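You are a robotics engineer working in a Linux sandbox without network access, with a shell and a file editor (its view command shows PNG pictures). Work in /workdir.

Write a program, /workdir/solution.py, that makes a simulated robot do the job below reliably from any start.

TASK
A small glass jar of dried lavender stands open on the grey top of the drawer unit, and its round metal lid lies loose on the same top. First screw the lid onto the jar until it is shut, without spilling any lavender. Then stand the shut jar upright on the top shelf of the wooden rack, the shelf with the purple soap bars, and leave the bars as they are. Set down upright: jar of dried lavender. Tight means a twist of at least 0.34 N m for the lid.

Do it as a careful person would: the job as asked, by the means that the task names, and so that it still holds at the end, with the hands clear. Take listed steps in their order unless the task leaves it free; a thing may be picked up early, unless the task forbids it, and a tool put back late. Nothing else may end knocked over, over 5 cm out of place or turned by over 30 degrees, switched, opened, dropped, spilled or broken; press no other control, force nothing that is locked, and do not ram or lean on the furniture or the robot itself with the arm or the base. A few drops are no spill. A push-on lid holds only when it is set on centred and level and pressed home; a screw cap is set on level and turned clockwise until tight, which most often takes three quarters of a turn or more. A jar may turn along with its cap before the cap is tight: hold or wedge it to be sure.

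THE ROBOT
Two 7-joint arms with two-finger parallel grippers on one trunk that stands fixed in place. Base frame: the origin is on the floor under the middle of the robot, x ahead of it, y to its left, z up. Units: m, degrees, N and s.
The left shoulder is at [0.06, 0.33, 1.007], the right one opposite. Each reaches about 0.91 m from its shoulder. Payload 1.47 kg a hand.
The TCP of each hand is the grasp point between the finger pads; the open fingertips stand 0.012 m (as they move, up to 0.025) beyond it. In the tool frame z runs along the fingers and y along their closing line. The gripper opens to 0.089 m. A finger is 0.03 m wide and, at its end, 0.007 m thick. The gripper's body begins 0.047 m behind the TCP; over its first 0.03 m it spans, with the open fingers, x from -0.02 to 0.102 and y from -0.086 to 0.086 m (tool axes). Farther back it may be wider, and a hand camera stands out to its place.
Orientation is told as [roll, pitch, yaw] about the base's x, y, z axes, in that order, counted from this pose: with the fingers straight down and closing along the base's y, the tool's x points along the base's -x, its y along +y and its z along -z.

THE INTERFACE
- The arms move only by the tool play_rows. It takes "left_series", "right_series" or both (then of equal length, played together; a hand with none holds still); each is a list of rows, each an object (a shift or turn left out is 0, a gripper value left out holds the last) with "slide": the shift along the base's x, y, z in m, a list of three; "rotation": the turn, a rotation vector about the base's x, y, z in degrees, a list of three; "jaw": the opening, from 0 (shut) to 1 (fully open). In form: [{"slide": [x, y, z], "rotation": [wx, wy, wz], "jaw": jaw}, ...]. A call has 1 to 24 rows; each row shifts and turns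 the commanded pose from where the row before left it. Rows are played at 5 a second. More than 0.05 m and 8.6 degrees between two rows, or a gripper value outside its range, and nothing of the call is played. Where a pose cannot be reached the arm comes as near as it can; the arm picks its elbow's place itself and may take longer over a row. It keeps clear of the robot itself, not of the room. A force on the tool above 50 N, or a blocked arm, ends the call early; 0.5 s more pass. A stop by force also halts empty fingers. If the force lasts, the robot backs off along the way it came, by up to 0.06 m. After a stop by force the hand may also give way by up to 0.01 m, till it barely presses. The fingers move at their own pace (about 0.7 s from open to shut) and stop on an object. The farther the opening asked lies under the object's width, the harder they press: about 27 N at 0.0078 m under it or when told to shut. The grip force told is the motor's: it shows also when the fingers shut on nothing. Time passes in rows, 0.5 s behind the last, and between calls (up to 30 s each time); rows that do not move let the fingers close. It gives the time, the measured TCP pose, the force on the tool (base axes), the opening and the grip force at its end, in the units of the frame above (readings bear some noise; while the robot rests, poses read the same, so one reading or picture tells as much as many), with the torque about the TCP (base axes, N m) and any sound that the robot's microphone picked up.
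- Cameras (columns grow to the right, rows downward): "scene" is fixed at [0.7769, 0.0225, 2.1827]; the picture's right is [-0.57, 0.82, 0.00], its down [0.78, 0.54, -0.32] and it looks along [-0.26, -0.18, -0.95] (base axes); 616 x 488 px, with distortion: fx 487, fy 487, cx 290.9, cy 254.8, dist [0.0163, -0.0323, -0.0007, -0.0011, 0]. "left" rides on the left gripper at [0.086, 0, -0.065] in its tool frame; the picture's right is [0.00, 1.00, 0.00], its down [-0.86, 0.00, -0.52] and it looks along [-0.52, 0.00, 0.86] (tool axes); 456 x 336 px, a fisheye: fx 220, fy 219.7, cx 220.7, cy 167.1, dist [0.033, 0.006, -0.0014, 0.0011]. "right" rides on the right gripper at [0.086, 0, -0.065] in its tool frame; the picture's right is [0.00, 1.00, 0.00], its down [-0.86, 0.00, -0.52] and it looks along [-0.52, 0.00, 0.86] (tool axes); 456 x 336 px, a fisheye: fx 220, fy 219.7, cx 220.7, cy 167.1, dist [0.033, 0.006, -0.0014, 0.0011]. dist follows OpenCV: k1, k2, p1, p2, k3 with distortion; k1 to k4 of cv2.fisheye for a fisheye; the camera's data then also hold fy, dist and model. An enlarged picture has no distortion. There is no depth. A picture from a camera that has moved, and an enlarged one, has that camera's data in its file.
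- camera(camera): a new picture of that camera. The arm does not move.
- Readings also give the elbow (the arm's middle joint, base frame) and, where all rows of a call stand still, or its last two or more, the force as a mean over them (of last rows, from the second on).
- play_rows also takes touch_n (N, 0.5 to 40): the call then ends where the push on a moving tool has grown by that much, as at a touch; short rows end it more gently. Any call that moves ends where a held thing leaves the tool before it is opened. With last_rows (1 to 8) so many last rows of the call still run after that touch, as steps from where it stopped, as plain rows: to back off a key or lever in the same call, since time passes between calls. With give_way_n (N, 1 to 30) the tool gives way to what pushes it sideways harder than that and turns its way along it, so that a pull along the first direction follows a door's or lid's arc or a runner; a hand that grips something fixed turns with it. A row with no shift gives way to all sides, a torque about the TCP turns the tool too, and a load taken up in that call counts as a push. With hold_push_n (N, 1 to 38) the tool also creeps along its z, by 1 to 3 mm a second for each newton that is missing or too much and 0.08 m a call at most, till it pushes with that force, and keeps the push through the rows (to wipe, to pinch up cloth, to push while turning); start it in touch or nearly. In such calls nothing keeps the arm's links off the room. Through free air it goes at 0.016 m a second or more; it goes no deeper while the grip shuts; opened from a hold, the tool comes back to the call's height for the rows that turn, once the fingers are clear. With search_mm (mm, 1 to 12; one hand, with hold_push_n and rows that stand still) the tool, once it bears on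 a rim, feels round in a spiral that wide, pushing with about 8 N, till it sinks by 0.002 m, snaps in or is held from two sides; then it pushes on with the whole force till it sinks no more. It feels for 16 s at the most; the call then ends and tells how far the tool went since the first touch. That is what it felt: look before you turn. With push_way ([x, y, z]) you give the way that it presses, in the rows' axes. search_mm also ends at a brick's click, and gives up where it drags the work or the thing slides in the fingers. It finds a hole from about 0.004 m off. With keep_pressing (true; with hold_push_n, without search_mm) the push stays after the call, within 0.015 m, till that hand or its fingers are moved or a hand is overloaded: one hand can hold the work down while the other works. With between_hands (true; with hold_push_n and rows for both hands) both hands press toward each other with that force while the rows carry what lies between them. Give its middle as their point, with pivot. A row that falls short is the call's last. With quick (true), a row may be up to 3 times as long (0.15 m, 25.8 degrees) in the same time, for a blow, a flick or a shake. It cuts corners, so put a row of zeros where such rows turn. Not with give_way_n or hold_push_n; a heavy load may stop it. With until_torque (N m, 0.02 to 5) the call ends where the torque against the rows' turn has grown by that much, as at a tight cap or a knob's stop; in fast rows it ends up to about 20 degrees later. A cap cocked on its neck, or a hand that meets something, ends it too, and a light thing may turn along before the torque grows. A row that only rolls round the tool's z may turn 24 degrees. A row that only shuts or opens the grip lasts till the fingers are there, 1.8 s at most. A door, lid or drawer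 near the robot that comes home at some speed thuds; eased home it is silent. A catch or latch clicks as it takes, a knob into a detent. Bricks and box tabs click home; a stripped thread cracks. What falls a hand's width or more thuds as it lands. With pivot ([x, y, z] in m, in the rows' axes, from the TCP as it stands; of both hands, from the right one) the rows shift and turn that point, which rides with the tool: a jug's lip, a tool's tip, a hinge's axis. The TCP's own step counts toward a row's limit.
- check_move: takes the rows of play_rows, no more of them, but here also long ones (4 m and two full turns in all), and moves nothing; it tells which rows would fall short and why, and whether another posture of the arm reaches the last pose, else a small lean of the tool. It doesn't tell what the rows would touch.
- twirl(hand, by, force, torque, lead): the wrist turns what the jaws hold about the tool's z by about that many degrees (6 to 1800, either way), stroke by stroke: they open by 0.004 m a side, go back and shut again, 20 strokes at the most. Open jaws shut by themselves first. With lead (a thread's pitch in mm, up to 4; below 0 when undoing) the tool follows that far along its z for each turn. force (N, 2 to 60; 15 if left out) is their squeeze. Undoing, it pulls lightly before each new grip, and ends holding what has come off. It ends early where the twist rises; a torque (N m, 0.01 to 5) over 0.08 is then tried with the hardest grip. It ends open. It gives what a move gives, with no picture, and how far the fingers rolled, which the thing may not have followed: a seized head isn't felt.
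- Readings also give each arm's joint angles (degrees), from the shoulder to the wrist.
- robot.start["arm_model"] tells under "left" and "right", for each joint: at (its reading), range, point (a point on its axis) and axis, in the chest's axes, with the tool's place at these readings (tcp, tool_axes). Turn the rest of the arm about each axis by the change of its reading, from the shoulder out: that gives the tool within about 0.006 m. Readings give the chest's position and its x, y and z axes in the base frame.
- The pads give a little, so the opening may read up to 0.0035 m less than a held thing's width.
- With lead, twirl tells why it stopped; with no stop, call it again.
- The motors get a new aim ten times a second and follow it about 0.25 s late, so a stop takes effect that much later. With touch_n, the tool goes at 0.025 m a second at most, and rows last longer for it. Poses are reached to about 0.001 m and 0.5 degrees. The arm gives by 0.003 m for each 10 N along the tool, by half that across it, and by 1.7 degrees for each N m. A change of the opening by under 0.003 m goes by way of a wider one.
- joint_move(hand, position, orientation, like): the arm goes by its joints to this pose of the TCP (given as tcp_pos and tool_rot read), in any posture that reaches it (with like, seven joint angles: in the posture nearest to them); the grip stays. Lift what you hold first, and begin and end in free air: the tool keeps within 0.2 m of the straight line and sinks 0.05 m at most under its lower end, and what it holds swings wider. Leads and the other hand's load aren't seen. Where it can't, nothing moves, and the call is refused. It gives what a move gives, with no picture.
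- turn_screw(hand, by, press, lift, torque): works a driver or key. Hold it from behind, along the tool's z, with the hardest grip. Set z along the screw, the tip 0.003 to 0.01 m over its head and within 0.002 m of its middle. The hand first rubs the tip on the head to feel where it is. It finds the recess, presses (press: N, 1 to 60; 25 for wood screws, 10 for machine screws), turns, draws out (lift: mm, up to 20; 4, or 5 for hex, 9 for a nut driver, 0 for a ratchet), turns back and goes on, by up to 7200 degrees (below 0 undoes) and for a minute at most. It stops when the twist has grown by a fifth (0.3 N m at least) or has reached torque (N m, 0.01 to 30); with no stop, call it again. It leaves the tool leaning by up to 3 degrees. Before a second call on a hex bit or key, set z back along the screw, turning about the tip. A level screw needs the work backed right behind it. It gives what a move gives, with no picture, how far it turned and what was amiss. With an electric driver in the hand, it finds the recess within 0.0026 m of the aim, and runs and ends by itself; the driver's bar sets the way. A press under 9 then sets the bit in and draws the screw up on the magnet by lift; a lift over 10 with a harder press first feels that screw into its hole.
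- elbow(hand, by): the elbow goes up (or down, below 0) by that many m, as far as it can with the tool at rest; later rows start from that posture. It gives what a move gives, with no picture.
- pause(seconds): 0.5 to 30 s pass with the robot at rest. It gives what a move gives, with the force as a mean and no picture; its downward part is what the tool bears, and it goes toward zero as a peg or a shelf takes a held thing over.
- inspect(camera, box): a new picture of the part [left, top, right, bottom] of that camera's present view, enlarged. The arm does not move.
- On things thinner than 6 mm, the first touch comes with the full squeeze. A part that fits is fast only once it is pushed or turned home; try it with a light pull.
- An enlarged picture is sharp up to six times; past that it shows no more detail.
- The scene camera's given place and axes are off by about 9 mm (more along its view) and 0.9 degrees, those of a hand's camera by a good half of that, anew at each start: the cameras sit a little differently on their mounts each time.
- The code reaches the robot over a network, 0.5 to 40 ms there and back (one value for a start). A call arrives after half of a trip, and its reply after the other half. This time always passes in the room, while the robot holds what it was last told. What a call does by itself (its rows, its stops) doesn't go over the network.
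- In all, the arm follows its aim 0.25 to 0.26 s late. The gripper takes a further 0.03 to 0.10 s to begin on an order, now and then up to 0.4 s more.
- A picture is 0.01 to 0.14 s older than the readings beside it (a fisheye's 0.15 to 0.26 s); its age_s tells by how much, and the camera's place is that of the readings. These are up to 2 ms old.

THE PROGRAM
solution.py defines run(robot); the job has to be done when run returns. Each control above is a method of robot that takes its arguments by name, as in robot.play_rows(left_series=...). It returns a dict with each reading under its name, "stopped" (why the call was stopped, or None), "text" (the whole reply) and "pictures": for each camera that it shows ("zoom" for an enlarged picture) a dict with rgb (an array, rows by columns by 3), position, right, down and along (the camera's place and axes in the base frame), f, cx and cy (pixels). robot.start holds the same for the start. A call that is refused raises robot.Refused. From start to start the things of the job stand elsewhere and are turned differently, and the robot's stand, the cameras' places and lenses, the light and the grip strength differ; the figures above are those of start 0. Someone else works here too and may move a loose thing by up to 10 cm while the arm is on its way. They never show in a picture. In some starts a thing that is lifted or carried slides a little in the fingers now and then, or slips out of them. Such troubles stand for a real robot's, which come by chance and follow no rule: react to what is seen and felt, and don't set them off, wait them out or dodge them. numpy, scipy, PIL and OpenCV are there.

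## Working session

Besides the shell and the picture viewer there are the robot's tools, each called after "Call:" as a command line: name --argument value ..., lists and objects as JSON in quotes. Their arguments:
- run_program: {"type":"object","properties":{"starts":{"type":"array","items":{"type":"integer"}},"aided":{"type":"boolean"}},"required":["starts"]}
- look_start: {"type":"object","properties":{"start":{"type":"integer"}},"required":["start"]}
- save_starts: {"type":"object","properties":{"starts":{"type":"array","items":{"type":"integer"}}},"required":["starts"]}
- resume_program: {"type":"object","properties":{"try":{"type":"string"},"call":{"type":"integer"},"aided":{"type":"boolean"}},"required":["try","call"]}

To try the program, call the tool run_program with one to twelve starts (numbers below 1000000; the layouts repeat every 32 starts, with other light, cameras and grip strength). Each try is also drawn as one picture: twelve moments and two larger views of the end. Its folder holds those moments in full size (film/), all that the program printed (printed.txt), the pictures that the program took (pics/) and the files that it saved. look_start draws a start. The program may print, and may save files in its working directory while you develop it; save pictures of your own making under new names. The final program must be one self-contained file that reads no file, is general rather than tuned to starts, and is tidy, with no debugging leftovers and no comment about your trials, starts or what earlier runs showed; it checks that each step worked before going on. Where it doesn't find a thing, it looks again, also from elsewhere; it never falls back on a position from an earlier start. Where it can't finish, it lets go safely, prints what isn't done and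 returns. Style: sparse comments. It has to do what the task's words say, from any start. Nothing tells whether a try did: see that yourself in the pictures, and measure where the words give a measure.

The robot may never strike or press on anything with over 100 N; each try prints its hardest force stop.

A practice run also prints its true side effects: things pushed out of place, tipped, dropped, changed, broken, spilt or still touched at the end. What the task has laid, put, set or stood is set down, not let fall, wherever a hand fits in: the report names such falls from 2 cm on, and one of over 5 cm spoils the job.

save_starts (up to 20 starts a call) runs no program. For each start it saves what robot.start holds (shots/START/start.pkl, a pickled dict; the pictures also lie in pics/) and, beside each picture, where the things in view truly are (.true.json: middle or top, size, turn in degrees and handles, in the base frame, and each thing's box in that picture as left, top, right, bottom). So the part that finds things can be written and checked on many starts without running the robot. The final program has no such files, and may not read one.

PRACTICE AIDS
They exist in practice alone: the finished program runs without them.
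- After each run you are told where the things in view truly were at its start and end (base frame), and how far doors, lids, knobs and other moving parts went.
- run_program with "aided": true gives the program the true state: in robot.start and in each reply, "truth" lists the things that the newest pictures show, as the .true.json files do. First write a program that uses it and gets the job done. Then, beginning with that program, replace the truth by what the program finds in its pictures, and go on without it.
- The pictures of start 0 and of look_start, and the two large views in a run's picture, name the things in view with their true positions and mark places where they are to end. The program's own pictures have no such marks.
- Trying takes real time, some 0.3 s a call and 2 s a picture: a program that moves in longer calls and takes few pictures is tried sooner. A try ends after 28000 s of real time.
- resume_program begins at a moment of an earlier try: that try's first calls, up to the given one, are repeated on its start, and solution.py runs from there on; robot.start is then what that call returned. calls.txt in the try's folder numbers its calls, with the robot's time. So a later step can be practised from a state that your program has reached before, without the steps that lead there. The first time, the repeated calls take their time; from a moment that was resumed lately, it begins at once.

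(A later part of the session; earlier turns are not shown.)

```bash
cd /workdir/dev; ls; cat mk.sh; wc -l sol.py; sed -n 1,420p sol.py
```

```text
dbg.py
ev_all.py
ev_cap.py
ev_inv.py
kin.py
lib0.py
lib1.py
ls_spots.py
mk.sh
mont.py
rect.py
sc0.png
sc1.png
sc2.png
sc3.png
sc4.png
sc5.png
sg.py
sm.py
sol.py
sol_v1.py
sol_v2.py
sol_v3.py
sol_v4.py
summ.py
t.png
t2.png
tf.py
tk.py
tl.py
tr.py
ts.py
tv.py
v2.py
v_cap.py
vh.py
vis.py
vl.py
vs.py
vw.py
#!/bin/bash
cd /workdir/dev
if [ "$1" = final ]; then grep -v '#DBG' sol.py > ../solution.py; else cat sol.py dbg.py > ../solution.py; fi
python -m pyflakes ../solution.py 2>/dev/null; python -m py_compile ../solution.py
1024 sol.py
"""Screw the lid onto the lavender jar, then stand the jar on the rack's top shelf.

The left hand measures, fetches and turns; the right hand holds the jar and shelves it.
"""
from contextlib import suppress

import cv2
import numpy as np
from scipy import ndimage
from scipy.spatial.transform import Rotation

TABLE_Z, SHELF_Z, BAR_H = 0.90, 1.25, 0.06
JAR_R, JAR_H = 0.034, 0.093
LID_R, LID_INSIDE_R, LID_H = 0.029, 0.024, 0.015
SHUT_H = 0.097
JAR_WEIGHT = 1.7
FULL_OPEN, FINGERTIP = 0.089, 0.022
TRAVEL_Z = TABLE_Z + 0.14
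TWIST_AIM, TWIST_ENOUGH = 0.47, 0.39
CARRY_H = 0.064
RIGHT_LANE = 43  # heading from the right shoulder that passes clear of the rack
SIDE_ROLL = 110  # keeps a held lid over the top while the camera is over the jar
ATTEMPTS = 12
UP = np.array([0.0, 0.0, 1.0])
TOOL_ZERO = np.diag([-1.0, 1.0, -1.0])
STILL = [{}, {}]

# 'cap' is the lid once it sits on the jar.
RADIUS = {'jar': JAR_R, 'lid': LID_R}
TOP_Z = {'jar': TABLE_Z + JAR_H, 'lid': TABLE_Z + LID_H, 'cap': TABLE_Z + SHUT_H}
OUTLINE_R = {'jar': 0.0228, 'lid': 0.0286, 'cap': 0.0286}
OUTLINE_SPREAD = {'jar': 0.0008, 'lid': 0.0032, 'cap': 0.002}
OUTLINE_STRENGTH = {'jar': 0.5, 'lid': 0.65, 'cap': 0.73}
VIEW_RANGE = {'jar': 0.12, 'lid': 0.19, 'cap': 0.19}
OPENING = {'jar': FULL_OPEN, 'lid': 0.079}


class Setback(Exception):
    """A step did not turn out as planned."""


# Geometry

def level(heading):
    return np.array([np.cos(np.radians(heading)), np.sin(np.radians(heading)), 0.0])


def bearing(vector):
    return float(np.degrees(np.arctan2(vector[1], vector[0])))


def point(place, z):
    return np.array([place[0], place[1], z])


def apart(a, b):
    return float(np.hypot(a[0] - b[0], a[1] - b[1]))


def frame(heading, dip=90, roll=0):
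    """Tool axes with the fingers dipping along the heading and, unrolled, the camera on top."""
    z = level(heading) * np.cos(np.radians(dip)) - UP * np.sin(np.radians(dip))
    y = level(heading - 90)
    axes = np.column_stack([np.cross(y, z), y, z])
    return axes @ Rotation.from_euler('z', -roll, degrees=True).as_matrix()


def track(corners, count=12):
    return np.vstack([np.linspace(a, b, count) for a, b in zip(corners, corners[1:])])


class Arm:
    """Kinematics of one arm, with a preference for the upright, elbow-up posture."""

    def __init__(self, start, side):
        model = start['arm_model'][side]
        origin, chest = np.array(start['chest position']), np.array(start['chest axes']).T
        self.zero, self.limits = np.radians(model['at']), np.radians(model['range'])
        self.points = np.array(model['point']) @ chest.T + origin
        self.axes = np.array(model['axis']) @ chest.T
        self.axes /= np.linalg.norm(self.axes, axis=1, keepdims=True)
        self.tcp = chest @ model['tcp'] + origin
        self.tool = chest @ Rotation.from_matrix(np.array(model['tool_axes']).T).as_matrix()

    def forward(self, angles):
        turns = Rotation.from_rotvec(self.axes * (angles - self.zero)[:, None]).as_matrix()
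        turn, shift, points, axes = np.eye(3), np.zeros(3), [], []
        for joint, axis, own in zip(self.points, self.axes, turns):
            points.append(turn @ joint + shift)
            axes.append(turn @ axis)
            turn = turn @ own
            shift = points[-1] - turn @ joint
        return turn @ self.tcp + shift, turn @ self.tool, np.array(points), np.array(axes)

    def solve(self, position, axes):
        out = position - self.points[0]
        angles = np.array([np.arctan2(out[1], out[0]) * self.axes[0, 2], 0.2, 0, 1.5, 0,
                           np.arcsin(np.clip(-axes[2, 2], -1, 1)) - 0.2, 0])
        for count in range(60):
            tcp, tool, points, joints = self.forward(angles)
            error = np.r_[position - tcp, 0.3 * Rotation.from_matrix(axes @ tool.T).as_rotvec()]
            if count > 30 and np.linalg.norm(error) < 2e-4:
                return np.degrees(angles)
            jacobian = np.vstack([np.cross(joints, tcp - points).T, 0.3 * joints.T])
            pull = np.array([0, 0, 1e-4, 0, 2.5e-5, 0, 0]) * (count < 30)
            step = np.linalg.solve(jacobian.T @ jacobian + np.diag(pull + 3e-5),
                                   jacobian.T @ error - pull * angles)
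            angles = angles + step * min(1, 0.4 / max(abs(step).max(), 1e-9))
            angles = np.clip(angles, self.limits[:, 0] + 0.05, self.limits[:, 1] - 0.05)
        return None


# Vision

def project(cam, points):
    rel = np.atleast_2d(points) - cam['position']
    x, y, z = (rel @ np.asarray(cam[k]) for k in ('right', 'down', 'along'))
    if cam.get('model') == 'fisheye':
        r = np.maximum(np.hypot(x, y), 1e-9)
        angle = np.arctan2(r, z)
        scale = angle * np.polyval([*cam['dist'][::-1], 1], angle ** 2) / r
        a, b = x * scale, y * scale
    else:
        a, b = x / np.maximum(z, 1e-3), y / np.maximum(z, 1e-3)
        if cam.get('model'):
            k1, k2, p1, p2, k3 = cam['dist']
            r2 = np.minimum(a * a + b * b, 1.5)
            gain = np.polyval([k3, k2, k1, 1], r2)
            a, b = (a * gain + 2 * p1 * a * b + p2 * (r2 + 2 * a * a),
                    b * gain + p1 * (r2 + 2 * b * b) + 2 * p2 * a * b)
    return np.column_stack([cam['cx'] + cam['f'] * a, cam['cy'] + cam.get('fy', cam['f']) * b])


def shifted(cam, shift):
    return {**cam, 'position': cam['position'] + shift}


class Plan:
    """A picture redrawn on a level plane: rows run along x, columns along y."""

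    def __init__(self, cam, centre, half, z, cell):
        self.cell = cell
        self.origin = np.asarray(centre[:2], float) - half
        steps = np.arange(0, 2 * half + cell / 2, cell)
        self.x, self.y = np.meshgrid(self.origin[0] + steps, self.origin[1] + steps, indexing='ij')
        points = np.column_stack([self.x.ravel(), self.y.ravel(), np.full(self.x.size, z)])
        u, v = project(cam, points).astype(np.float32).T.reshape(2, *self.x.shape)
        rows, columns = cam['rgb'].shape[:2]
        self.seen = (u > 1) & (v > 1) & (u < columns - 2) & (v < rows - 2)
        rgb = cv2.remap(np.asarray(cam['rgb'], np.float32), u, v, cv2.INTER_LINEAR,
                        borderMode=cv2.BORDER_REPLICATE)
        self.rgb = rgb  #DBG
        log = np.log(rgb + 12)
        self.light = log.mean(axis=2)
        self.red = log[..., 0] - log[..., 1]
        self.blue = log[..., 2] - log[..., 1]

    def balance(self, where):
        where = where & self.seen
        if where.any():
            for channel in (self.light, self.red, self.blue):
                channel -= np.median(channel[where])

    def best(self, score):
        return self.origin + self.cell * np.array(np.unravel_index(score.argmax(), score.shape))

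    def away(self, place):
        return np.hypot(self.x - place[0], self.y - place[1])

    def at(self, layer, points):
        index = np.moveaxis((np.asarray(points)[..., :2] - self.origin) / self.cell, -1, 0)
        return ndimage.map_coordinates(layer, index, order=1, mode='nearest')

    def room(self, mask):
        return ndimage.distance_transform_edt(~mask) * self.cell

    def mean_over(self, layer, radius):
        size = 2 * int(round(radius / self.cell)) + 1
        disc = cv2.getStructuringElement(cv2.MORPH_ELLIPSE, (size, size)).astype(np.float32)
        return cv2.filter2D(layer.astype(np.float32), -1, disc / disc.sum())

    def slopes(self, layer, blur):
        return [ndimage.gaussian_filter(layer, blur / self.cell, order) for order in ((1, 0), (0, 1))]


def table_plan(cam, z, near=None):
    if near is None:
        plan = Plan(cam, (0.72, 0.16), 0.40, z, 0.002)
        plan.balance(plan.away((0.70, 0.08)) < 0.13)
    else:
        plan = Plan(cam, near, 0.16, z, 0.002)
        plan.balance((plan.away(near) < 0.11) & (plan.x > near[0] - 0.02))
    plan.seen &= (plan.y > -0.15) & (plan.y < 0.47) & (plan.x > 0.36)
    return plan


def disc_score(plan, layers, signed, radius=LID_R):
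    """How well each cell is ringed by the outline of a plain disc of the lid's size."""
    slopes = [plan.slopes(layer, 0.0015) for layer in layers]
    rays = []
    for heading in range(0, 360, 15):
        c, s, _ = level(heading)
        falls = [(-(c * x + s * y) if signed else abs(c * x + s * y)) - 1.5 * abs(c * y - s * x) for x, y in slopes]
        shift = np.rint(-np.array([c, s]) * radius / plan.cell).astype(int)
        rays.append(np.roll(ndimage.maximum_filter(np.max(falls, axis=0), 3), shift, (0, 1)))
    variance = plan.mean_over(plan.light ** 2, radius - 0.009) - plan.mean_over(plan.light, radius - 0.009) ** 2
    return np.sort(rays, axis=0)[2:12].mean(axis=0) * (variance < 0.12 ** 2) * plan.seen


def spot_lid(plan, kind):
    """The middle of a pale disc on the grey top, or None."""
    grey = (plan.mean_over(plan.light, 0.02) > -0.6) & (plan.mean_over(plan.blue, 0.02) < 0.05)
    if kind == 'lid':
        score = np.maximum(disc_score(plan, [plan.light], signed=True),
                           0.5 * disc_score(plan, [plan.light], signed=True, radius=LID_INSIDE_R)) * grey
    else:
        score = disc_score(plan, [plan.light, 2 * plan.blue], signed=False) * grey
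    dbg('   spot', kind, plan.best(score), round(score.max(), 3))  #DBG
    return plan.best(score) if score.max() > 0.03 else None


def shows_jar_on_shelf(cam, place):
    """Whether a lid lies level near the place, at the height of a standing jar."""
    plan = Plan(cam, place, 0.09, SHELF_Z + SHUT_H, 0.002)
    score = disc_score(plan, [plan.light, plan.blue], signed=False) * (plan.away(place) < 0.05)
    dbg('   on shelf', plan.best(score), round(score.max(), 3))  #DBG
    return score.max() > 0.03


def spot_jar(plan):
    """The middle of a patch of dark violet, or None."""
    red, blue = (ndimage.gaussian_filter(c, 1.0) for c in (plan.red, plan.blue))
    violet = (blue > 0.13) & (red > -0.05 * blue) & (red < blue) & (plan.light < -0.25) & plan.seen
    score = plan.mean_over(violet, 0.02)
    dbg('   spot_jar', plan.best(score), round(score.max(), 3))  #DBG
    if score.max() < 0.25:
        return None
    patch = violet & (plan.away(plan.best(score)) < 0.04)
    return np.array([plan.x[patch].mean(), plan.y[patch].mean()])


def spot(kind, cam, table, near=None):
    SPOTS.append((kind, cam, near, TRUTH[0]))  #DBG
    plan = table_plan(cam, TABLE_Z + JAR_H / 2 if kind == 'jar' else TOP_Z[kind], near)
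    if table:
        plan.seen &= plan.x > table.edge - 0.01
        if kind == 'cap':
            plan.seen &= table.plan.at(table.clear, np.stack([plan.x, plan.y], -1)) > 0
    return spot_jar(plan) if kind == 'jar' else spot_lid(plan, kind)


def fit_circle(kind, cam, guess):
    """Middle, radius and strength of the lid's outline or of the inner edge of the jar's rim."""
    plan = Plan(cam, guess, 0.043, TOP_Z[kind], 0.00025)
    rays = np.array([level(heading)[:2] for heading in range(0, 360, 5)])
    radii = np.arange(0.012, 0.042, 0.0001)
    middle, radius = np.array(guess[:2]), OUTLINE_R[kind]
    for span, spread, step in ((0.005, OUTLINE_SPREAD[kind], 0.0004), (0.0006, 0.0005, 0.0001)):
        ring = middle + radii[:, None, None] * rays
        light, blue = (ndimage.gaussian_filter(plan.at(layer, ring), (4, 0.5), (1, 0), mode='nearest') * 4
                       for layer in (plan.light, plan.blue))
        if kind == 'lid':
            edge = np.tanh(-light / 0.06)
        elif kind == 'cap':
            edge = np.tanh(np.maximum(abs(light) / 0.06, blue / 0.015))
        else:
            edge = 0.4 * np.tanh(abs(light) / 0.03) + 0.6 * np.tanh(-blue / 0.02)
        trials = np.stack(np.meshgrid(*[np.arange(-s, s + step / 2, step) for s in (span, span, spread)]), -1)
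        trials = trials.reshape(-1, 3)
        along = trials[:, :2] @ rays.T
        reach = along + np.sqrt((radius + trials[:, 2:]) ** 2 + along ** 2
                                - (trials[:, :2] ** 2).sum(axis=1, keepdims=True))
        score = edge[np.rint((reach - radii[0]) / 0.0001).astype(int), np.arange(len(rays))].mean(axis=1)
        middle, radius = middle + trials[score.argmax(), :2], radius + trials[score.argmax(), 2]
    return middle, radius, score.max()


def shows_hollow(cam, middle):
    """Whether the lid has the dark ring inside its rim that it shows when upside down."""
    plan = Plan(cam, middle, 0.03, TOP_Z['lid'], 0.0005)
    rays = np.array([level(heading)[:2] for heading in range(0, 360, 10)])
    light = plan.at(plan.light, middle + np.arange(0.016, 0.0265, 0.0005)[:, None, None] * rays)
    dbg('   hollow', round(np.median(light[0] - light.min(axis=0)), 3))  #DBG
    return np.median(light[0] - light.min(axis=0)) > 0.3


class Table:
    """The bare part of the grey top and its front edge, from the scene camera."""

    def __init__(self, cam, places):
        self.plan = plan = table_plan(cam, TABLE_Z)
        slope = np.linalg.norm([plan.slopes(layer, 0.003)
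                                for layer in (plan.light, 1.5 * plan.red, 1.5 * plan.blue)], axis=(0, 1))
        smooth = ndimage.binary_opening((slope < 0.028) & plan.seen & (plan.light > -0.6), iterations=5)
        labels, _ = ndimage.label(smooth)
        middle = labels[(plan.away((0.70, 0.08)) < 0.13) & smooth]
        if not middle.size:
            raise Setback('the grey top is not in view')
        bare = labels == np.bincount(middle).argmax()
        columns = bare.any(axis=0) & (abs(plan.y[0] - 0.1) < 0.15)
        self.edge = np.quantile(plan.x[bare.argmax(axis=0)[columns], 0], 0.3) - 0.01
        bare |= (plan.x < self.edge + 0.025) & plan.seen
        for kind, place in places.items():
            lean = (place - cam['position'][:2]) * (TOP_Z[kind] - TABLE_Z) / (cam['position'][2] - TOP_Z[kind])
            for share in (0, 0.5, 1):
                bare |= plan.away(place + share * lean) < RADIUS[kind] + 0.02
        self.clear = plan.room(~bare)
        self.places = places

    def room(self, points, kind):
        """Distance from each point to the nearest thing other than the one being handled."""
        points = np.asarray(points)[..., :2]
        room = self.plan.at(self.clear, points)
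        for other in self.places.keys() - {kind}:
            room = np.minimum(room, np.linalg.norm(points - self.places[other], axis=-1) - RADIUS[other] - 0.005)
        return room


def spot_on_shelf(cam):
    """A place on the wood among the soap bars that is well clear of each of them, or None."""
    plan = Plan(cam, (0.76, -0.32), 0.42, SHELF_Z + BAR_H / 2, 0.003)
    blue = plan.mean_over(plan.blue, 0.006)
    tint = np.quantile(blue[abs(plan.y + 0.32) < 0.16], 0.2)
    wood = ndimage.binary_closing((blue < tint + 0.2) & plan.seen, iterations=3)
    inside = plan.room(plan.room(wood) > 0.035) > 0.035
    labels, _ = ndimage.label(ndimage.binary_opening(inside & ~wood & (blue > tint + 0.3), iterations=3))
    bars = (labels > 0) & (np.bincount(labels.ravel())[labels] * plan.cell ** 2 > 0.0014)
    if not bars.any():
        return None
    x, y = plan.x[bars], plan.y[bars]
    among = (plan.x > x.min()) & (plan.x < x.max()) & (plan.y > y.min()) & (plan.y < y.max())
    score = np.minimum(plan.room(bars), 0.077) - 0.03 * plan.away((x.mean(), y.mean()))
    score[~among | (plan.room(~wood) < JAR_R + 0.02)] = 0
    return plan.best(score) if score.max() > 0.055 else None


# Motion

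class Link:
    """The robot and its newest readings."""

    def __init__(self, robot):
        self.robot, self.state = robot, dict(robot.start)

    def call(self, control, **arguments):
        try:
            reply = getattr(self.robot, control)(**arguments)
        except self.robot.Refused as refusal:
            raise Setback(f'{control} was refused: {refusal}') from refusal
        self.state = {**self.state, **reply}
        trace(control, arguments, reply)  #DBG
        return reply

    def picture(self, camera):
        return self.call('camera', camera=camera)['pictures'][camera]


class Hand:
    def __init__(self, link, side):
        self.link, self.side = link, side
        self.arm = Arm(link.state, side)
        self.shoulder, self.rest = self.arm.points[0], self.position
        self.lens = self.axes.T @ (link.state['pictures'][side]['position'] - self.position)

    def read(self, name):
        return np.array(self.link.state[f'{self.side}_{name}'])

    @property
    def position(self):
        return self.read('tcp_pos')

    @property
    def axes(self):
        return Rotation.from_euler('xyz', self.read('tool_rot'), degrees=True).as_matrix() @ TOOL_ZERO

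    @property
    def dip(self):
        return np.degrees(np.arcsin(np.clip(-self.axes[2, 2], -1, 1)))

    def heading(self, place):
        return bearing(np.subtract(place[:2], self.shoulder[:2]))

    def around(self, heading, radius, z):
        return point(self.shoulder + radius * level(heading), z)

    def reaches(self, position, axes):
        return self.arm.solve(position + 0.012 * level(self.heading(position)), axes) is not None

    def full(self):
        return self.read('grip_force') > 5 and self.read('grip_width') > 0.008

    def holds(self, kind):
        return self.full() and abs(self.read('grip_width') - 2 * RADIUS[kind] + 0.001) < 0.003

    def check(self, kind):
        if not self.holds(kind):
            raise Setback(f'the {self.side} hand has no good hold of the {kind}')

    def load(self):
        self.link.call('pause', seconds=0.6)
        return -self.read('mean force')[2]

    def play(self, rows, **options):
        """Plays the rows; tells whether a touch or twist that was asked for ended them."""
        for first in range(0, len(rows), 24):
            series = {f'{self.side}_series': rows[first:first + 24]}
            stopped = self.link.call('play_rows', **series, **options)['stopped']
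            if stopped and ('as was asked' in stopped or 'amount asked' in stopped):
                return True
            if stopped:
                raise Setback(f'the {self.side} hand was stopped: {stopped}')
        return False

    def move(self, position, axes=None, step=0.03, opening=None, **options):
        slide, turn = position - self.position, np.zeros(3)
        if axes is not None:
            turn = Rotation.from_matrix(axes @ self.axes.T).as_rotvec(degrees=True)
            roll = (bearing(self.axes[:, 0]) - self.heading(self.position) + 180) % 360 - 180
            if abs(turn[2]) > 90 and abs(roll + turn[2]) > 200:
                turn *= 1 - 360 / np.linalg.norm(turn)  # the long way round stays within the wrist's range
```

```bash
cd /workdir/dev; sed -n 420,1020p sol.py
```

```text
                turn *= 1 - 360 / np.linalg.norm(turn)  # the long way round stays within the wrist's range
        count = int(max(np.linalg.norm(slide) / step, np.linalg.norm(turn) / 8)) + 1
        row = {'slide': (slide / count).tolist(), 'rotation': (turn / count).tolist()}
        if opening is not None:
            row['jaw'] = opening / FULL_OPEN
        return self.play([row] * count + STILL, **options)

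    def settle(self, position):
        for _ in range(2):
            if np.linalg.norm(position - self.position) > 0.0009:
                self.move(position)
        if np.linalg.norm(position - self.position) > 0.003:
            raise Setback(f'the {self.side} hand did not get to its place')

    def approach(self, position, axes):
        if self.move(position, axes, step=0.005, touch_n=4):
            raise Setback(f'the {self.side} hand met something on its way in')
        self.settle(position)

    def lower(self, lowest, force=2):
        if not self.move(point(self.position, lowest), step=0.003, touch_n=force):
            raise Setback(f'the {self.side} hand felt nothing to set its load on')

    def rise(self, z):
        if self.position[2] < z - 0.004:
            self.move(point(self.position, z), step=0.015)

    def open(self, opening=FULL_OPEN):
        self.play([{'jaw': opening / FULL_OPEN}] + STILL)

    def release(self, clear_z):
        """Opens only a little and rises straight, so that the fingers drag nothing along."""
        self.open(min(self.read('grip_width') + 0.012, FULL_OPEN))
        self.rise(clear_z)

    def grip(self, kind):
        self.play([{'jaw': 0}] + STILL)
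        self.check(kind)

    def jump(self, position, axes):
        angles = self.arm.solve(position, axes)
        if angles is None:
            raise Setback(f'a pose is out of reach for the {self.side} arm')
        orientation = Rotation.from_matrix(axes @ TOOL_ZERO).as_euler('xyz', degrees=True)
        stopped = self.link.call('joint_move', hand=self.side, position=position.tolist(),
                                 orientation=orientation.tolist(), like=angles.tolist())['stopped']
        if stopped:
            raise Setback(f'the {self.side} arm was stopped: {stopped}')

    def swing(self, position, dip, carrying=None):
        """Goes round the shoulder in short joint moves, which keep the elbow up and off the room."""
        start, end = (np.array([self.heading(place), apart(place, self.shoulder), place[2], slope])
                      for place, slope in ((self.position, self.dip), (position, dip)))
        turn, out, up, tilt = abs(end - start)
        count = int(max(turn / 12, np.hypot(out, up) / 0.08, tilt / 15)) + 1
        for heading, radius, z, slope in np.linspace(start, end, count + 1)[1:]:
            self.jump(self.around(heading, radius, z), frame(heading, slope))
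            if carrying:
                self.check(carrying)


# The job

class Job:
    def __init__(self, robot):
        self.link = Link(robot)
        self.left, self.right = Hand(self.link, 'left'), Hand(self.link, 'right')
        self.lens_error = dict.fromkeys(TOP_Z, np.zeros(3))
        self.scene_error = np.zeros(3)
        self.places, self.failed, self.way_back = {}, [], []
        self.table = self.shelf_place = None
        self.left_ready = self.right_ready = self.calibrated = False
        self.inverted = self.capped = self.tight = self.released = False
        self.turned = 0

    # Resting places

    def park_left(self):
        left = self.left
        home = left.around(0, 0.3, TABLE_Z + 0.31)
        if not self.left_ready:
            left.jump(home, frame(-90))
            left.jump(home, frame(0))
            self.left_ready = True
        elif np.linalg.norm(left.position - home) > 0.01:
            left.rise(TRAVEL_Z + 0.03)
            left.move(home, frame(0))
            if abs(left.read('joint angles')[2]) > 20:
                left.jump(home, frame(0))

    def ready_right(self):
        right = self.right
        if not self.right_ready:
            right.move(right.around(RIGHT_LANE, 0.37, TABLE_Z + 0.3))
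            right.jump(right.around(RIGHT_LANE, 0.37, TABLE_Z + 0.25), frame(RIGHT_LANE))
            self.right_ready = True

    def withdraw_right(self):
        right, heading = self.right, self.right.heading(self.right.position)
        right.open()
        right.move(right.position - 0.08 * level(heading) + 0.02 * UP, step=0.01)
        right.swing(right.around(heading, 0.45, TABLE_Z + 0.18), 20)

    def park_right(self):
        right = self.right
        if not self.right_ready:
            return
        if right.position[2] > SHELF_Z:
            right.rise(SHELF_Z + 0.11)
            right.move(right.position - 0.06 * right.axes[:, 2], step=0.01)
            right.swing(right.around(RIGHT_LANE, 0.45, right.position[2]), 50)
        elif right.dip < 15:
            self.withdraw_right()
        else:
            right.rise(TRAVEL_Z)
        right.swing(right.around(RIGHT_LANE, 0.37, TABLE_Z + 0.25), 90)
        right.move(right.around(RIGHT_LANE, 0.37, TABLE_Z + 0.3), TOOL_ZERO)
        right.move(right.rest)
        self.right_ready = False

    # Looking

    def scene(self):
        self.park_left()
        return shifted(self.link.picture('scene'), self.scene_error)

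    def overviews(self, scene):
        yield scene
        yield self.scene()
        for place in ((0.48, 0.2), (0.5, 0.03), (0.66, 0.12)):
            self.left.rise(TRAVEL_Z + 0.06)
            self.left.move(point(place, TABLE_Z + 0.27), frame(self.left.heading(place), 60))
            yield self.link.picture('left')

    def view_pose(self, kind, target, roll, wide):
        """A pose that has the target ahead of the left camera, as steeply as the arm allows."""
        ahead = self.left.lens + self.lens_error[kind] + ([-0.08, 0, 0.22] if wide else [-0.01, 0, VIEW_RANGE[kind]])
        for dip in range(70 if wide else 90, 40, -10):
            axes = frame(self.left.heading(target), dip, 0 if wide else roll)
            if self.left.reaches(target - axes @ ahead, axes):
                return target - axes @ ahead, axes
        raise Setback(f'the {kind} is too far off to be looked at')

    def sight(self, kind, guess, roll=0, wide=False):
        """Looks down on the thing; gives its middle and, from its size, how much nearer it is than thought."""
        top = TOP_Z[kind]
        for _ in range(5):
            self.left.rise(TRAVEL_Z)
            self.left.move(*self.view_pose(kind, point(guess, top), roll, wide))
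            correction = self.left.axes @ self.lens_error[kind]
            cam = shifted(self.link.picture('left'), correction)
            found = spot(kind, cam, self.table, guess)
            if found is None:
                KEPT.append((kind, cam, cam, guess, top, guess, 0, 0))  #DBG
                if wide:
                    break
                wide = True
                continue
            centred = not wide and apart(found, guess) < 0.009
            guess, wide = found, False
            if centred:
                pixel, half = project(cam, point(found, top))[0], cam['f'] * 0.042 / VIEW_RANGE[kind]
                box = np.clip([pixel - half, pixel + half], 0, cam['rgb'].shape[1::-1]).astype(int)
                zoom = self.link.call('inspect', camera='left', box=box.ravel().tolist())['pictures']['zoom']
                zoom = shifted(zoom, correction)
                middle, radius, strength = fit_circle(kind, zoom, found)
                keep(kind, cam, zoom, found, top, middle, radius, strength, self.link.state)  #DBG
                if strength > OUTLINE_STRENGTH[kind]:
                    if kind == 'lid':
                        self.inverted = shows_hollow(zoom, middle)
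                    return middle, VIEW_RANGE[kind] * (1 - OUTLINE_R[kind] / radius)
        raise Setback(f'the {kind} was not found by the hand camera')

    def locate(self, kind, scene):
        for cam in self.overviews(scene):
            guess = spot(kind, cam, self.table)
            if guess is not None:
                with suppress(Setback):
                    return self.sight(kind, guess, wide=True)[0]
        return None

    def calibrate(self, kind, guess, rolls):
        """Finds the thing, and how the left camera sits on its mount, from three rolled views."""
        rows, seen, nearer = [], [], []
        for roll in rolls:
            guess, excess = self.sight(kind, guess, roll=roll)
            nearer.append(excess)
            axes = self.left.axes
            effect = axes[:2, :2] - np.outer(axes[:2, 2], axes[2, :2]) / axes[2, 2]
            rows.append(np.hstack([np.eye(2), -effect]))
            seen.append(guess)
        rows, seen = np.vstack(rows), np.hstack(seen)
        solution = np.linalg.lstsq(rows, seen, rcond=None)[0]
        dbg('calibrate', solution * 1000, (rows @ solution - seen) * 1000)  #DBG
        if abs(rows @ solution - seen).max() > 0.001:
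            raise Setback(f'the {kind} did not stay put while it was measured')
        self.lens_error[kind] = self.lens_error[kind] + point(solution[2:], np.median(nearer))
        return solution[:2]

    def find_things(self):
        scene = self.scene()
        order = ['cap'] if self.tight else ['cap', 'lid'] if self.capped else ['lid', 'cap'] if self.table else ['lid']
        for kind in order:
            lid = self.locate(kind, scene)
            if lid is not None:
                break
        else:
            raise Setback('the lid was not found')
        self.capped = kind == 'cap'
        if self.capped:
            return {'jar': lid}
        if not self.calibrated:
            lid = self.calibrate('lid', lid, (-45, 45, 0))
            error = self.lens_error['lid']
            self.lens_error.update(cap=error, jar=error * (0.85, 0.85, 1))
            self.calibrated = True
        jar = self.locate('jar', scene)
        if jar is None:
            raise Setback('the jar was not found')
        self.turned = 0
        return {'lid': lid, 'jar': jar}

    def survey(self):
        """Measures jar and lid, then lines the scene camera up with them and maps top and shelf."""
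        self.places = self.find_things()
        cam = self.scene()
        seen = {kind: spot('cap' if self.capped else kind, cam, self.table) for kind in self.places}
        errors = [self.places[kind] - place for kind, place in seen.items() if place is not None]
        dbg('scene errors', errors)  #DBG
        if errors and apart(errors[0], errors[-1]) > 0.02:
            raise Setback('something was moved while it was measured')
        if errors and (self.table is None or len(errors) == 2):
            self.scene_error = self.scene_error + point(errors[0], 0)
            cam = shifted(cam, point(errors[0], 0))
        self.table = Table(cam, self.places)
        dbg('edge', self.table.edge)  #DBG
        self.look_at_shelf(cam)
        if self.shelf_place is None:
            self.look_at_shelf_closely()

    def look_at_shelf(self, scene):
        nearer = (SHELF_Z - TABLE_Z) / (scene['position'][2] - TABLE_Z)
        place = spot_on_shelf(shifted(scene, -0.6 * nearer * self.scene_error))
        dbg('shelf place', place)  #DBG
        if place is not None:
            self.shelf_place = place

    def look_at_shelf_closely(self):
        self.ready_right()
        lookout = point((self.table.edge + 0.06, self.right.shoulder[1] + 0.07), SHELF_Z + 0.17)
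        self.right.swing(self.right.around(RIGHT_LANE, 0.42, lookout[2]), 35)
        self.right.swing(lookout, 35)
        self.shelf_place = spot_on_shelf(self.link.picture('right'))
        dbg('shelf place close', self.shelf_place)  #DBG
        self.park_right()
        if self.shelf_place is None:
            raise Setback('no free place was seen on the top shelf')

    # Fetching

    def grasp_axes(self, kind, dips):
        """The reachable grasp with the most room round fingers, knuckles and camera."""
        place = self.places[kind]
        outline = np.array([[0, 0.045, 0], [0, -0.045, 0], [0, 0.075, -0.05], [0, -0.075, -0.05],
                            [0.06, 0, -0.06], [0.1, 0.02, -0.06], [0.1, -0.02, -0.06]])
        options = []
        for dip in dips:
            limit = 90 if dip == 90 else 45
            for turn in range(-limit, limit + 1, 15):
                axes = frame(self.left.heading(place) + turn, dip)
                room = np.minimum(self.table.room(point(place, 0) + outline @ axes.T, kind), 0.03)
                merit = room @ [3, 3, 1, 1, 0.5, 0.5, 0.5] - 1e-4 * abs(turn) - 8e-4 * (90 - dip)
                merit -= 0.1 * sum((axes[:, 1] @ closing) ** 8 for at, closing in self.failed if apart(at, place) < 0.015)
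                options.append((merit, axes))
        for _, axes in sorted(options, key=lambda option: -option[0]):
            if self.left.reaches(point(place, TRAVEL_Z), axes):
                return axes
        return None

    def take(self, kind, axes):
        """Grips the thing from above and returns where its middle lies from the TCP."""
        place, left = self.places[kind], self.left
        if kind == 'lid':
            grasp = point(place, TABLE_Z + 0.003 + 0.015 * axes[2, 0]) - FINGERTIP * axes[:, 2]
        else:
            grasp = point(place, TABLE_Z + 0.07)
        left.rise(TRAVEL_Z)
        left.move(point(grasp, TRAVEL_Z), axes, opening=OPENING[kind])
        left.settle(point(grasp, TRAVEL_Z))
        self.failed.append((place, axes[:, 1]))
        left.approach(grasp, axes)
        left.grip(kind)
        self.failed.pop()
        offset = point(place - left.position[:2], 0)
        return offset - axes[:, 1] * (offset @ axes[:, 1])

    def work_place(self):
        """Near the front edge, where the right wrist can hang below the top while it holds the jar."""
        jar, edge = self.places['jar'], self.table.edge
        options = [np.array([edge + 0.053, y]) for y in np.arange(0.08, 0.25, 0.01)]
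        if 0.043 < jar[0] - edge < 0.063 and 0.07 < jar[1] < 0.25:
            options.append(jar)

        def merit(place):
            lane = track([place, place - 0.06 * level(self.right.heading(place))[:2]])
            room = min(self.table.room(lane, 'jar').min(), 0.08)
            return room - 0.02 * apart(place, jar) + 0.005 * (place is jar)
        return max(options, key=merit)

    def lid_place(self):
        """A bare place that the left hand reaches with its fingers straight down."""
        plan = self.table.plan
        room = self.table.room(np.stack([plan.x, plan.y], -1), 'lid')
        score = np.minimum(room, 0.09) - 0.05 * plan.away(self.places['lid'])
        score[(plan.away(self.left.shoulder) > 0.635) | (plan.x < self.table.edge + 0.04)] = -1
        return plan.best(score)

    def route(self, kind, goal):
        """A corner to go by on the way to the goal, and whether that way is clear."""
        start, shoulder = self.places[kind], self.left.shoulder
        steps = np.arange(-0.12, 0.13, 0.02)
        corners = [(start + goal) / 2 + (x, y) for x in steps for y in steps]
        corners = [corner for corner in corners if corner[0] >= min(start[0], goal[0])
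                   and apart(corner, shoulder) <= max(apart(start, shoulder), apart(goal, shoulder))]

        def room(corner):
            return np.minimum(self.table.room(track([start, corner, goal]), kind), RADIUS[kind] + 0.015)
        corner = max([goal, *corners], key=lambda c: room(c).min() + room(c).mean()
                     - 0.02 * (apart(start, c) + apart(c, goal)))
        along = room(corner)
        return corner, along.min() > min(along[0], along[-1], RADIUS[kind]) - 0.002

    def shift(self, kind, goal):
        """Moves the thing to the goal, low enough that nothing would spill if it slipped."""
        left, axes = self.left, self.grasp_axes(kind, (90, 80, 70, 60))
        if axes is None:
            raise Setback(f'the {kind} is out of reach')
        corner, clear = self.route(kind, goal)
        dbg('shift', kind, self.places[kind], corner, goal, clear, axes[:, 2], axes[:, 0])  #DBG
        offset = self.take(kind, axes)
        rest = left.position[2]
        height = rest + (0.008 if clear else 0.035)
        left.move(point(left.position, height), step=0.005)
        for place in (corner, goal):
            left.check(kind)
            if left.move(point(place, height) - offset, axes, step=0.012, touch_n=2.5):
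                raise Setback(f'the {kind} touched something while it was carried')
        left.check(kind)
        left.lower(rest - 0.008)
        left.release(TRAVEL_Z)
        self.places[kind] = goal

    def arrange(self):
        """Gets the jar to where the right hand can hold it, and the lid within upright reach."""
        goal = self.work_place()
        if goal is not self.places['jar']:
            self.shift('jar', goal)
        if self.capped:
            self.places['jar'], _ = self.sight('cap', goal)
        else:
            self.places['jar'] = self.calibrate('jar', goal, (0, SIDE_ROLL / 2, SIDE_ROLL))
        if apart(self.places['jar'], goal) > 0.01:
            raise Setback('the jar is not at the work place')
        if not self.capped and self.grasp_axes('lid', (90,)) is None:
            self.shift('lid', self.lid_place())

    # Shutting

    def set_lid(self):
        left, expected = self.left, self.places['jar']
        self.places['lid'], _ = self.sight('lid', self.places['lid'])
        axes = self.grasp_axes('lid', (90,))
        if axes is None or self.inverted:
            raise Setback('the lid does not lie ready to be picked up')
        offset = axes.T @ self.take('lid', axes)
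        rim_z = left.position[2] + JAR_H
        left.rise(TRAVEL_Z)
        left.check('lid')
        hook('lid in hand')  #DBG
        self.places['jar'], _ = self.sight('jar', expected, roll=SIDE_ROLL)
        if apart(self.places['jar'], expected) > 0.01:
            raise Setback('the jar has been moved')
        axes = frame(self.right.heading(expected))
        over = point(self.places['jar'], rim_z) - axes @ offset
        for z in (TRAVEL_Z, rim_z + 0.012, rim_z + 0.007):
            left.move(point(over, z), axes)
            if np.linalg.norm(point(over, z) - left.position) > 0.01:
                raise Setback('the lid did not get over the jar')
        truth(self.link, 'left')  #DBG
        self.seat(rim_z)
        self.capped = True
        self.places['jar'] = (left.position + axes @ offset)[:2]
        del self.places['lid']
        hook('seated')  #DBG
        truth(self.link, 'left')  #DBG

    def seat(self, rim_z):
        """Feels the lid over the neck; it is on when the jar's weight hangs from it."""
        left = self.left
        for attempt in range(6):
            left.check('lid')
            left.lower(rim_z - 0.02)
            dbg('SEAT', attempt, round((left.position[2] - rim_z) * 1000, 1))  #DBG
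            if left.position[2] > rim_z - 0.005:
                left.play(STILL * 2, hold_push_n=2.5)
            if left.position[2] > rim_z - 0.005:
                about_x, about_y, _ = self.torques()[0]
                toward = level(bearing([-about_y, about_x]))
                dbg('toward', toward, about_x, about_y)  #DBG
                left.play([{'slide': (0.0003 * toward).tolist()}] * 10 + STILL, hold_push_n=2.5)
                left.move(left.position + 0.002 * UP)
                left.lower(rim_z - 0.02)
                dbg('SEAT slid', round((left.position[2] - rim_z) * 1000, 1))  #DBG
            left.move(left.position + 0.006 * UP, step=0.002)
            if left.load() > JAR_WEIGHT / 2:
                left.lower(rim_z - 0.02)
                return
        raise Setback('the lid did not sit down on the neck')

    def torques(self):
        readings = []
        for _ in range(4):
            self.link.call('pause', seconds=0.5)
            readings.append([self.left.read('ft_torque'), self.right.read('ft_torque')])
        return np.mean(readings, axis=0)

    def hold_jar(self):
        right, jar = self.right, self.places['jar']
        heading = right.heading(jar)
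        axes = frame(heading, 8)
        grasp, along = point(jar, TABLE_Z + 0.045) - 0.005 * level(heading), axes[:, 2]
        self.ready_right()
        right.swing(right.around(heading, 0.45, TABLE_Z + 0.18), 20)
        right.swing(grasp - 0.09 * along + 0.02 * UP, 8)
        right.move(grasp - 0.06 * along, axes, opening=FULL_OPEN)
        right.settle(grasp - 0.06 * along)
        right.approach(grasp, axes)
        right.grip('jar')
        truth(self.link, 'left')  #DBG

    def regrip_lid(self):
        left, jar = self.left, self.places['jar']
        grasp, axes = point(jar, TABLE_Z + SHUT_H + 0.006), frame(self.right.heading(jar) + 50)
        left.open(0.072)
        if apart(left.position, jar) > 0.005:
            left.move(point(jar, TRAVEL_Z), axes)
            left.approach(grasp, axes)
        else:
            left.move(grasp, axes)
            left.settle(grasp)
        left.grip('lid')

    def run_down(self):
        """Turns the lid stroke by stroke, clear of the right hand, until it begins to bind."""
        left, end = self.left, self.right.heading(self.places['jar']) - 50
        for stroke in range(9):
            if stroke or not left.holds('lid'):
                self.regrip_lid()
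            begin = bearing(left.axes[:, 0])
            rows = [{'rotation': [0, 0, -5]}] * round((begin - end) / 5)
            snug = left.play(rows, until_torque=0.18, hold_push_n=3)
            self.turned += begin - bearing(left.axes[:, 0])
            dbg('turned', self.turned, snug)  #DBG
            self.right.check('jar')
            hook('stroke')  #DBG
            if snug and self.turned > 120:
                return
        raise Setback('the lid does not run down its thread')

    def tighten(self):
        """Turns on in small steps until both wrists feel enough twist."""
        for _ in range(3):
            self.regrip_lid()
            most = 0
            for _ in range(14):
                self.left.play([{'rotation': [0, 0, -1.5]}] * 2)
                turning, holding = self.torques()
                most = max(most, (turning[2] - holding[2]) / 2)
                dbg('twist', turning, holding)  #DBG
                if most > TWIST_AIM:
                    break
            if most > TWIST_ENOUGH:
                dbg('TWIST', round(most, 2), round(self.turned))  #DBG
                return
        raise Setback('the lid did not get tight')

    def screw(self):
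        self.hold_jar()
        self.run_down()
        self.tighten()
        self.left.release(TRAVEL_Z)
        self.withdraw_right()
        self.places['jar'], excess = self.sight('cap', self.places['jar'])
        dbg('SHUT', round(1000 * excess, 1))  #DBG
        if excess > 0.006:
            raise Setback('the lid stands too high on the jar')
        self.tight = True

    # Shelving

    def shelve(self):
        right, jar = self.right, self.places['jar']
        self.look_at_shelf(self.scene())
        place, short = self.shelf_place, 0.003
        grasp = point(jar, TABLE_Z + CARRY_H) - short * level(right.heading(jar))
        over = point(place, SHELF_Z + CARRY_H + 0.05) - short * level(right.heading(place))
        way = [grasp + 0.1 * UP, point((jar[0], place[1] + 0.26), over[2]), over]
        # As steep as the arm allows: a flat hand would lift through a singular posture.
        dip = 59
        while dip > 26 and not all(right.reaches(p + 0.01 * UP, frame(right.heading(p), dip)) for p in way):
            dip -= 3
        self.ready_right()
        right.swing(way[0] + 0.03 * UP, dip)
        right.move(grasp + 0.065 * UP, opening=FULL_OPEN)
        right.approach(grasp, frame(right.heading(jar), dip))
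        right.grip('jar')
        self.way_back = []
        right.move(way[0], step=0.008)
        right.check('jar')
        truth(self.link, 'right')  #DBG
        hook('lifted')  #DBG
        self.way_back = way[:1]
        right.swing(way[1], dip, carrying='jar')
        self.way_back = way[1::-1]
        right.swing(over, dip)
        truth(self.link, 'right')  #DBG
        hook('over shelf')  #DBG
        if not right.full():
            raise Setback('the jar slipped from the right hand')
        right.lower(SHELF_Z + CARRY_H - 0.015, force=4)
        dbg('PLACED', round(right.position[2] - SHELF_Z - CARRY_H, 4), dip)  #DBG
        self.released = True
        right.release(over[2])
        right.move(right.position - 0.07 * level(right.heading(place)) + 0.02 * UP, step=0.01)

    def jar_on_shelf(self):
        return any(shows_jar_on_shelf(self.link.picture(camera), self.shelf_place) for camera in ('scene', 'right'))

    # Setbacks

    def free_left(self):
        left = self.left
        if left.holds('lid') and not self.capped:
            left.rise(TRAVEL_Z)
            self.capped = left.load() > JAR_WEIGHT / 2
            if not self.capped:
                left.move(point(self.lid_place(), TRAVEL_Z), step=0.02)
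        if left.full() and not self.right.full():
            with suppress(Setback):
                left.lower(TABLE_Z + 0.018)
        left.release(TRAVEL_Z)
        left.open()
        self.park_left()

    def free_right(self):
        right = self.right
        if right.full() and right.dip > 15:
            if right.position[2] > SHELF_Z:
                right.rise(SHELF_Z + CARRY_H + 0.05)
            while self.way_back:
                right.swing(self.way_back[0], right.dip)
                del self.way_back[0]
            with suppress(Setback):
                right.lower(TABLE_Z + 0.045, force=3)
            right.release(TRAVEL_Z)
        self.park_right()

    def let_go(self):
        for free in (self.free_left, self.free_right):
            for _ in range(3):
                try:
                    free()
                    break
                except Setback as setback:
                    print(f'While letting go: {setback}.')

    def attempt(self):
        self.survey()
        self.arrange()
        if not self.capped:
            self.set_lid()
        if not self.tight:
            self.screw()
        self.shelve()


def run(robot):
    job = Job(robot)
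    done = False
    for _ in range(ATTEMPTS):
        try:
            job.attempt()
        except Setback as setback:
            print(f'Setback: {setback}.')
            job.let_go()
        done = job.tight and job.jar_on_shelf()
        if done or job.released:
            break
    pickle.dump(KEPT, open('looks.pkl', 'wb')); pickle.dump(SPOTS, open('spots.pkl', 'wb'))  #DBG
    if done:
        print('Done: the lid is tight and the jar stands on the top shelf.')
```

```bash
cd /workdir/dev; sed -n 1015,1030p sol.py; cat dbg.py; cat sm.py; ls ..; ls ../tries 2>/dev/null | tail -20
```

```text
        done = job.tight and job.jar_on_shelf()
        if done or job.released:
            break
    pickle.dump(KEPT, open('looks.pkl', 'wb')); pickle.dump(SPOTS, open('spots.pkl', 'wb'))  #DBG
    if done:
        print('Done: the lid is tight and the jar stands on the top shelf.')
    elif job.tight:
        print('Not done: the lid is tight, but the jar is not seen standing on the top shelf.')
    else:
        print('Not done: the lid is not screwed tight, and the jar is not on the top shelf.')


import pickle
np.set_printoptions(precision=4, suppress=True, linewidth=170)
KEPT = []
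N = [0]
LOG = open('log.txt', 'w', buffering=1)
_print = print
def print(*a):
    _print(*a, file=LOG)
    if str(a[0]).startswith(('Setback', 'Not done', 'Done', 'SEAT', 'PLACED', 'While', 'TWIST', 'SHUT')): _print(*a)
def dbg(*a): print(*a)
def things(state):
    for t in state.get('truth') or []:
        if t['name'].startswith(('jar', 'lid')): print('      T', t['name'][:3], t['centre'], 'yaw', t['yaw'], 'tilt', t['tilt'], t['foot_top_z'])
def truth(link, cam):
    if 'truth' in link.robot.start: things(link.call('camera', camera=cam))
def keep(kind, cam, zoom, found, top, middle, radius, strength, state):
    print('   fit', kind, found, middle, round(radius, 4), round(strength, 2)); things(state)
    KEPT.append((kind, cam, zoom, found, top, middle, radius, strength))
def trace(control, a, r):
    N[0] += 1
    if control == 'camera': TRUTH[0] = {t['name'][:3]: t['centre'] for t in r.get('truth') or [] if t['name'].startswith(('jar', 'lid'))}
    if control in ('camera', 'inspect', 'pause'): return
    h = a.get('hand') or ('left' if 'left_series' in a else 'right')
    print(N[0], control[0], h[0], r['t'], r[h+'_tcp_pos'], r[h+'_tool_rot'], np.round(r[h+'_joint angles']).astype(int), 'w', r[h+'_grip_width'], r[h+'_grip_force'], r.get(h+'_mean force', r[h+'_ft_force']), r[h+'_ft_torque'])
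    for l in r['text'].split('\n'):
        if l.strip() and not l.startswith(('t:', 'left_', 'right_', 'chest', 'left joints', 'right joints', 'hardest', 'stops so')): print('   >', l[:200])
SPOTS, TRUTH = [], [None]
FAULTS = []
def hook(name):
    if name in FAULTS:
        FAULTS.remove(name); raise Setback('INJECTED ' + name)
import sys,re,glob
for d in sorted(sum((glob.glob(f'/workdir/runs/{a}*') for a in sys.argv[1:]),[])):
    print('==',d.split('/')[-1]); last={}; call=''
    for l in open(d+'/log.txt'):
        if l[0].isdigit(): call=' '.join(l.split()[:4])
        m=re.match(r'\s+T (\w+) \[(.*?)\] yaw \S+ tilt (\d+)',l)
        if m:
            p=[float(v) for v in m[2].split(',')]
            if (m[1] in last and p[2]<0.96 and last[m[1]][2]<0.96 and max(abs(a-b) for a,b in zip(p,last[m[1]]))>0.004) or int(m[3])>1: print('  ',call,m[1],last.get(m[1]),'->',p,'tilt',m[3])
            last[m[1]]=p
        elif l.startswith(('Setback','While','shift','Not done')) or (l.startswith('   >') and 'asked' not in l): print('  ',call,l.strip()[:170])
__pycache__
dev
pics
runs
shots
solution.py
start0
```

```bash
cd /workdir/dev; ./mk.sh final; wc -l ../solution.py; grep -n "dbg\|DBG\|truth\|hook" ../solution.py; awk 'length>120' ../solution.py
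```

```text
990 ../solution.py
                merit -= 0.1 * sum((axes[:, 1] @ closing) ** 8 for at, closing in self.failed if apart(at, place) < 0.015)
```

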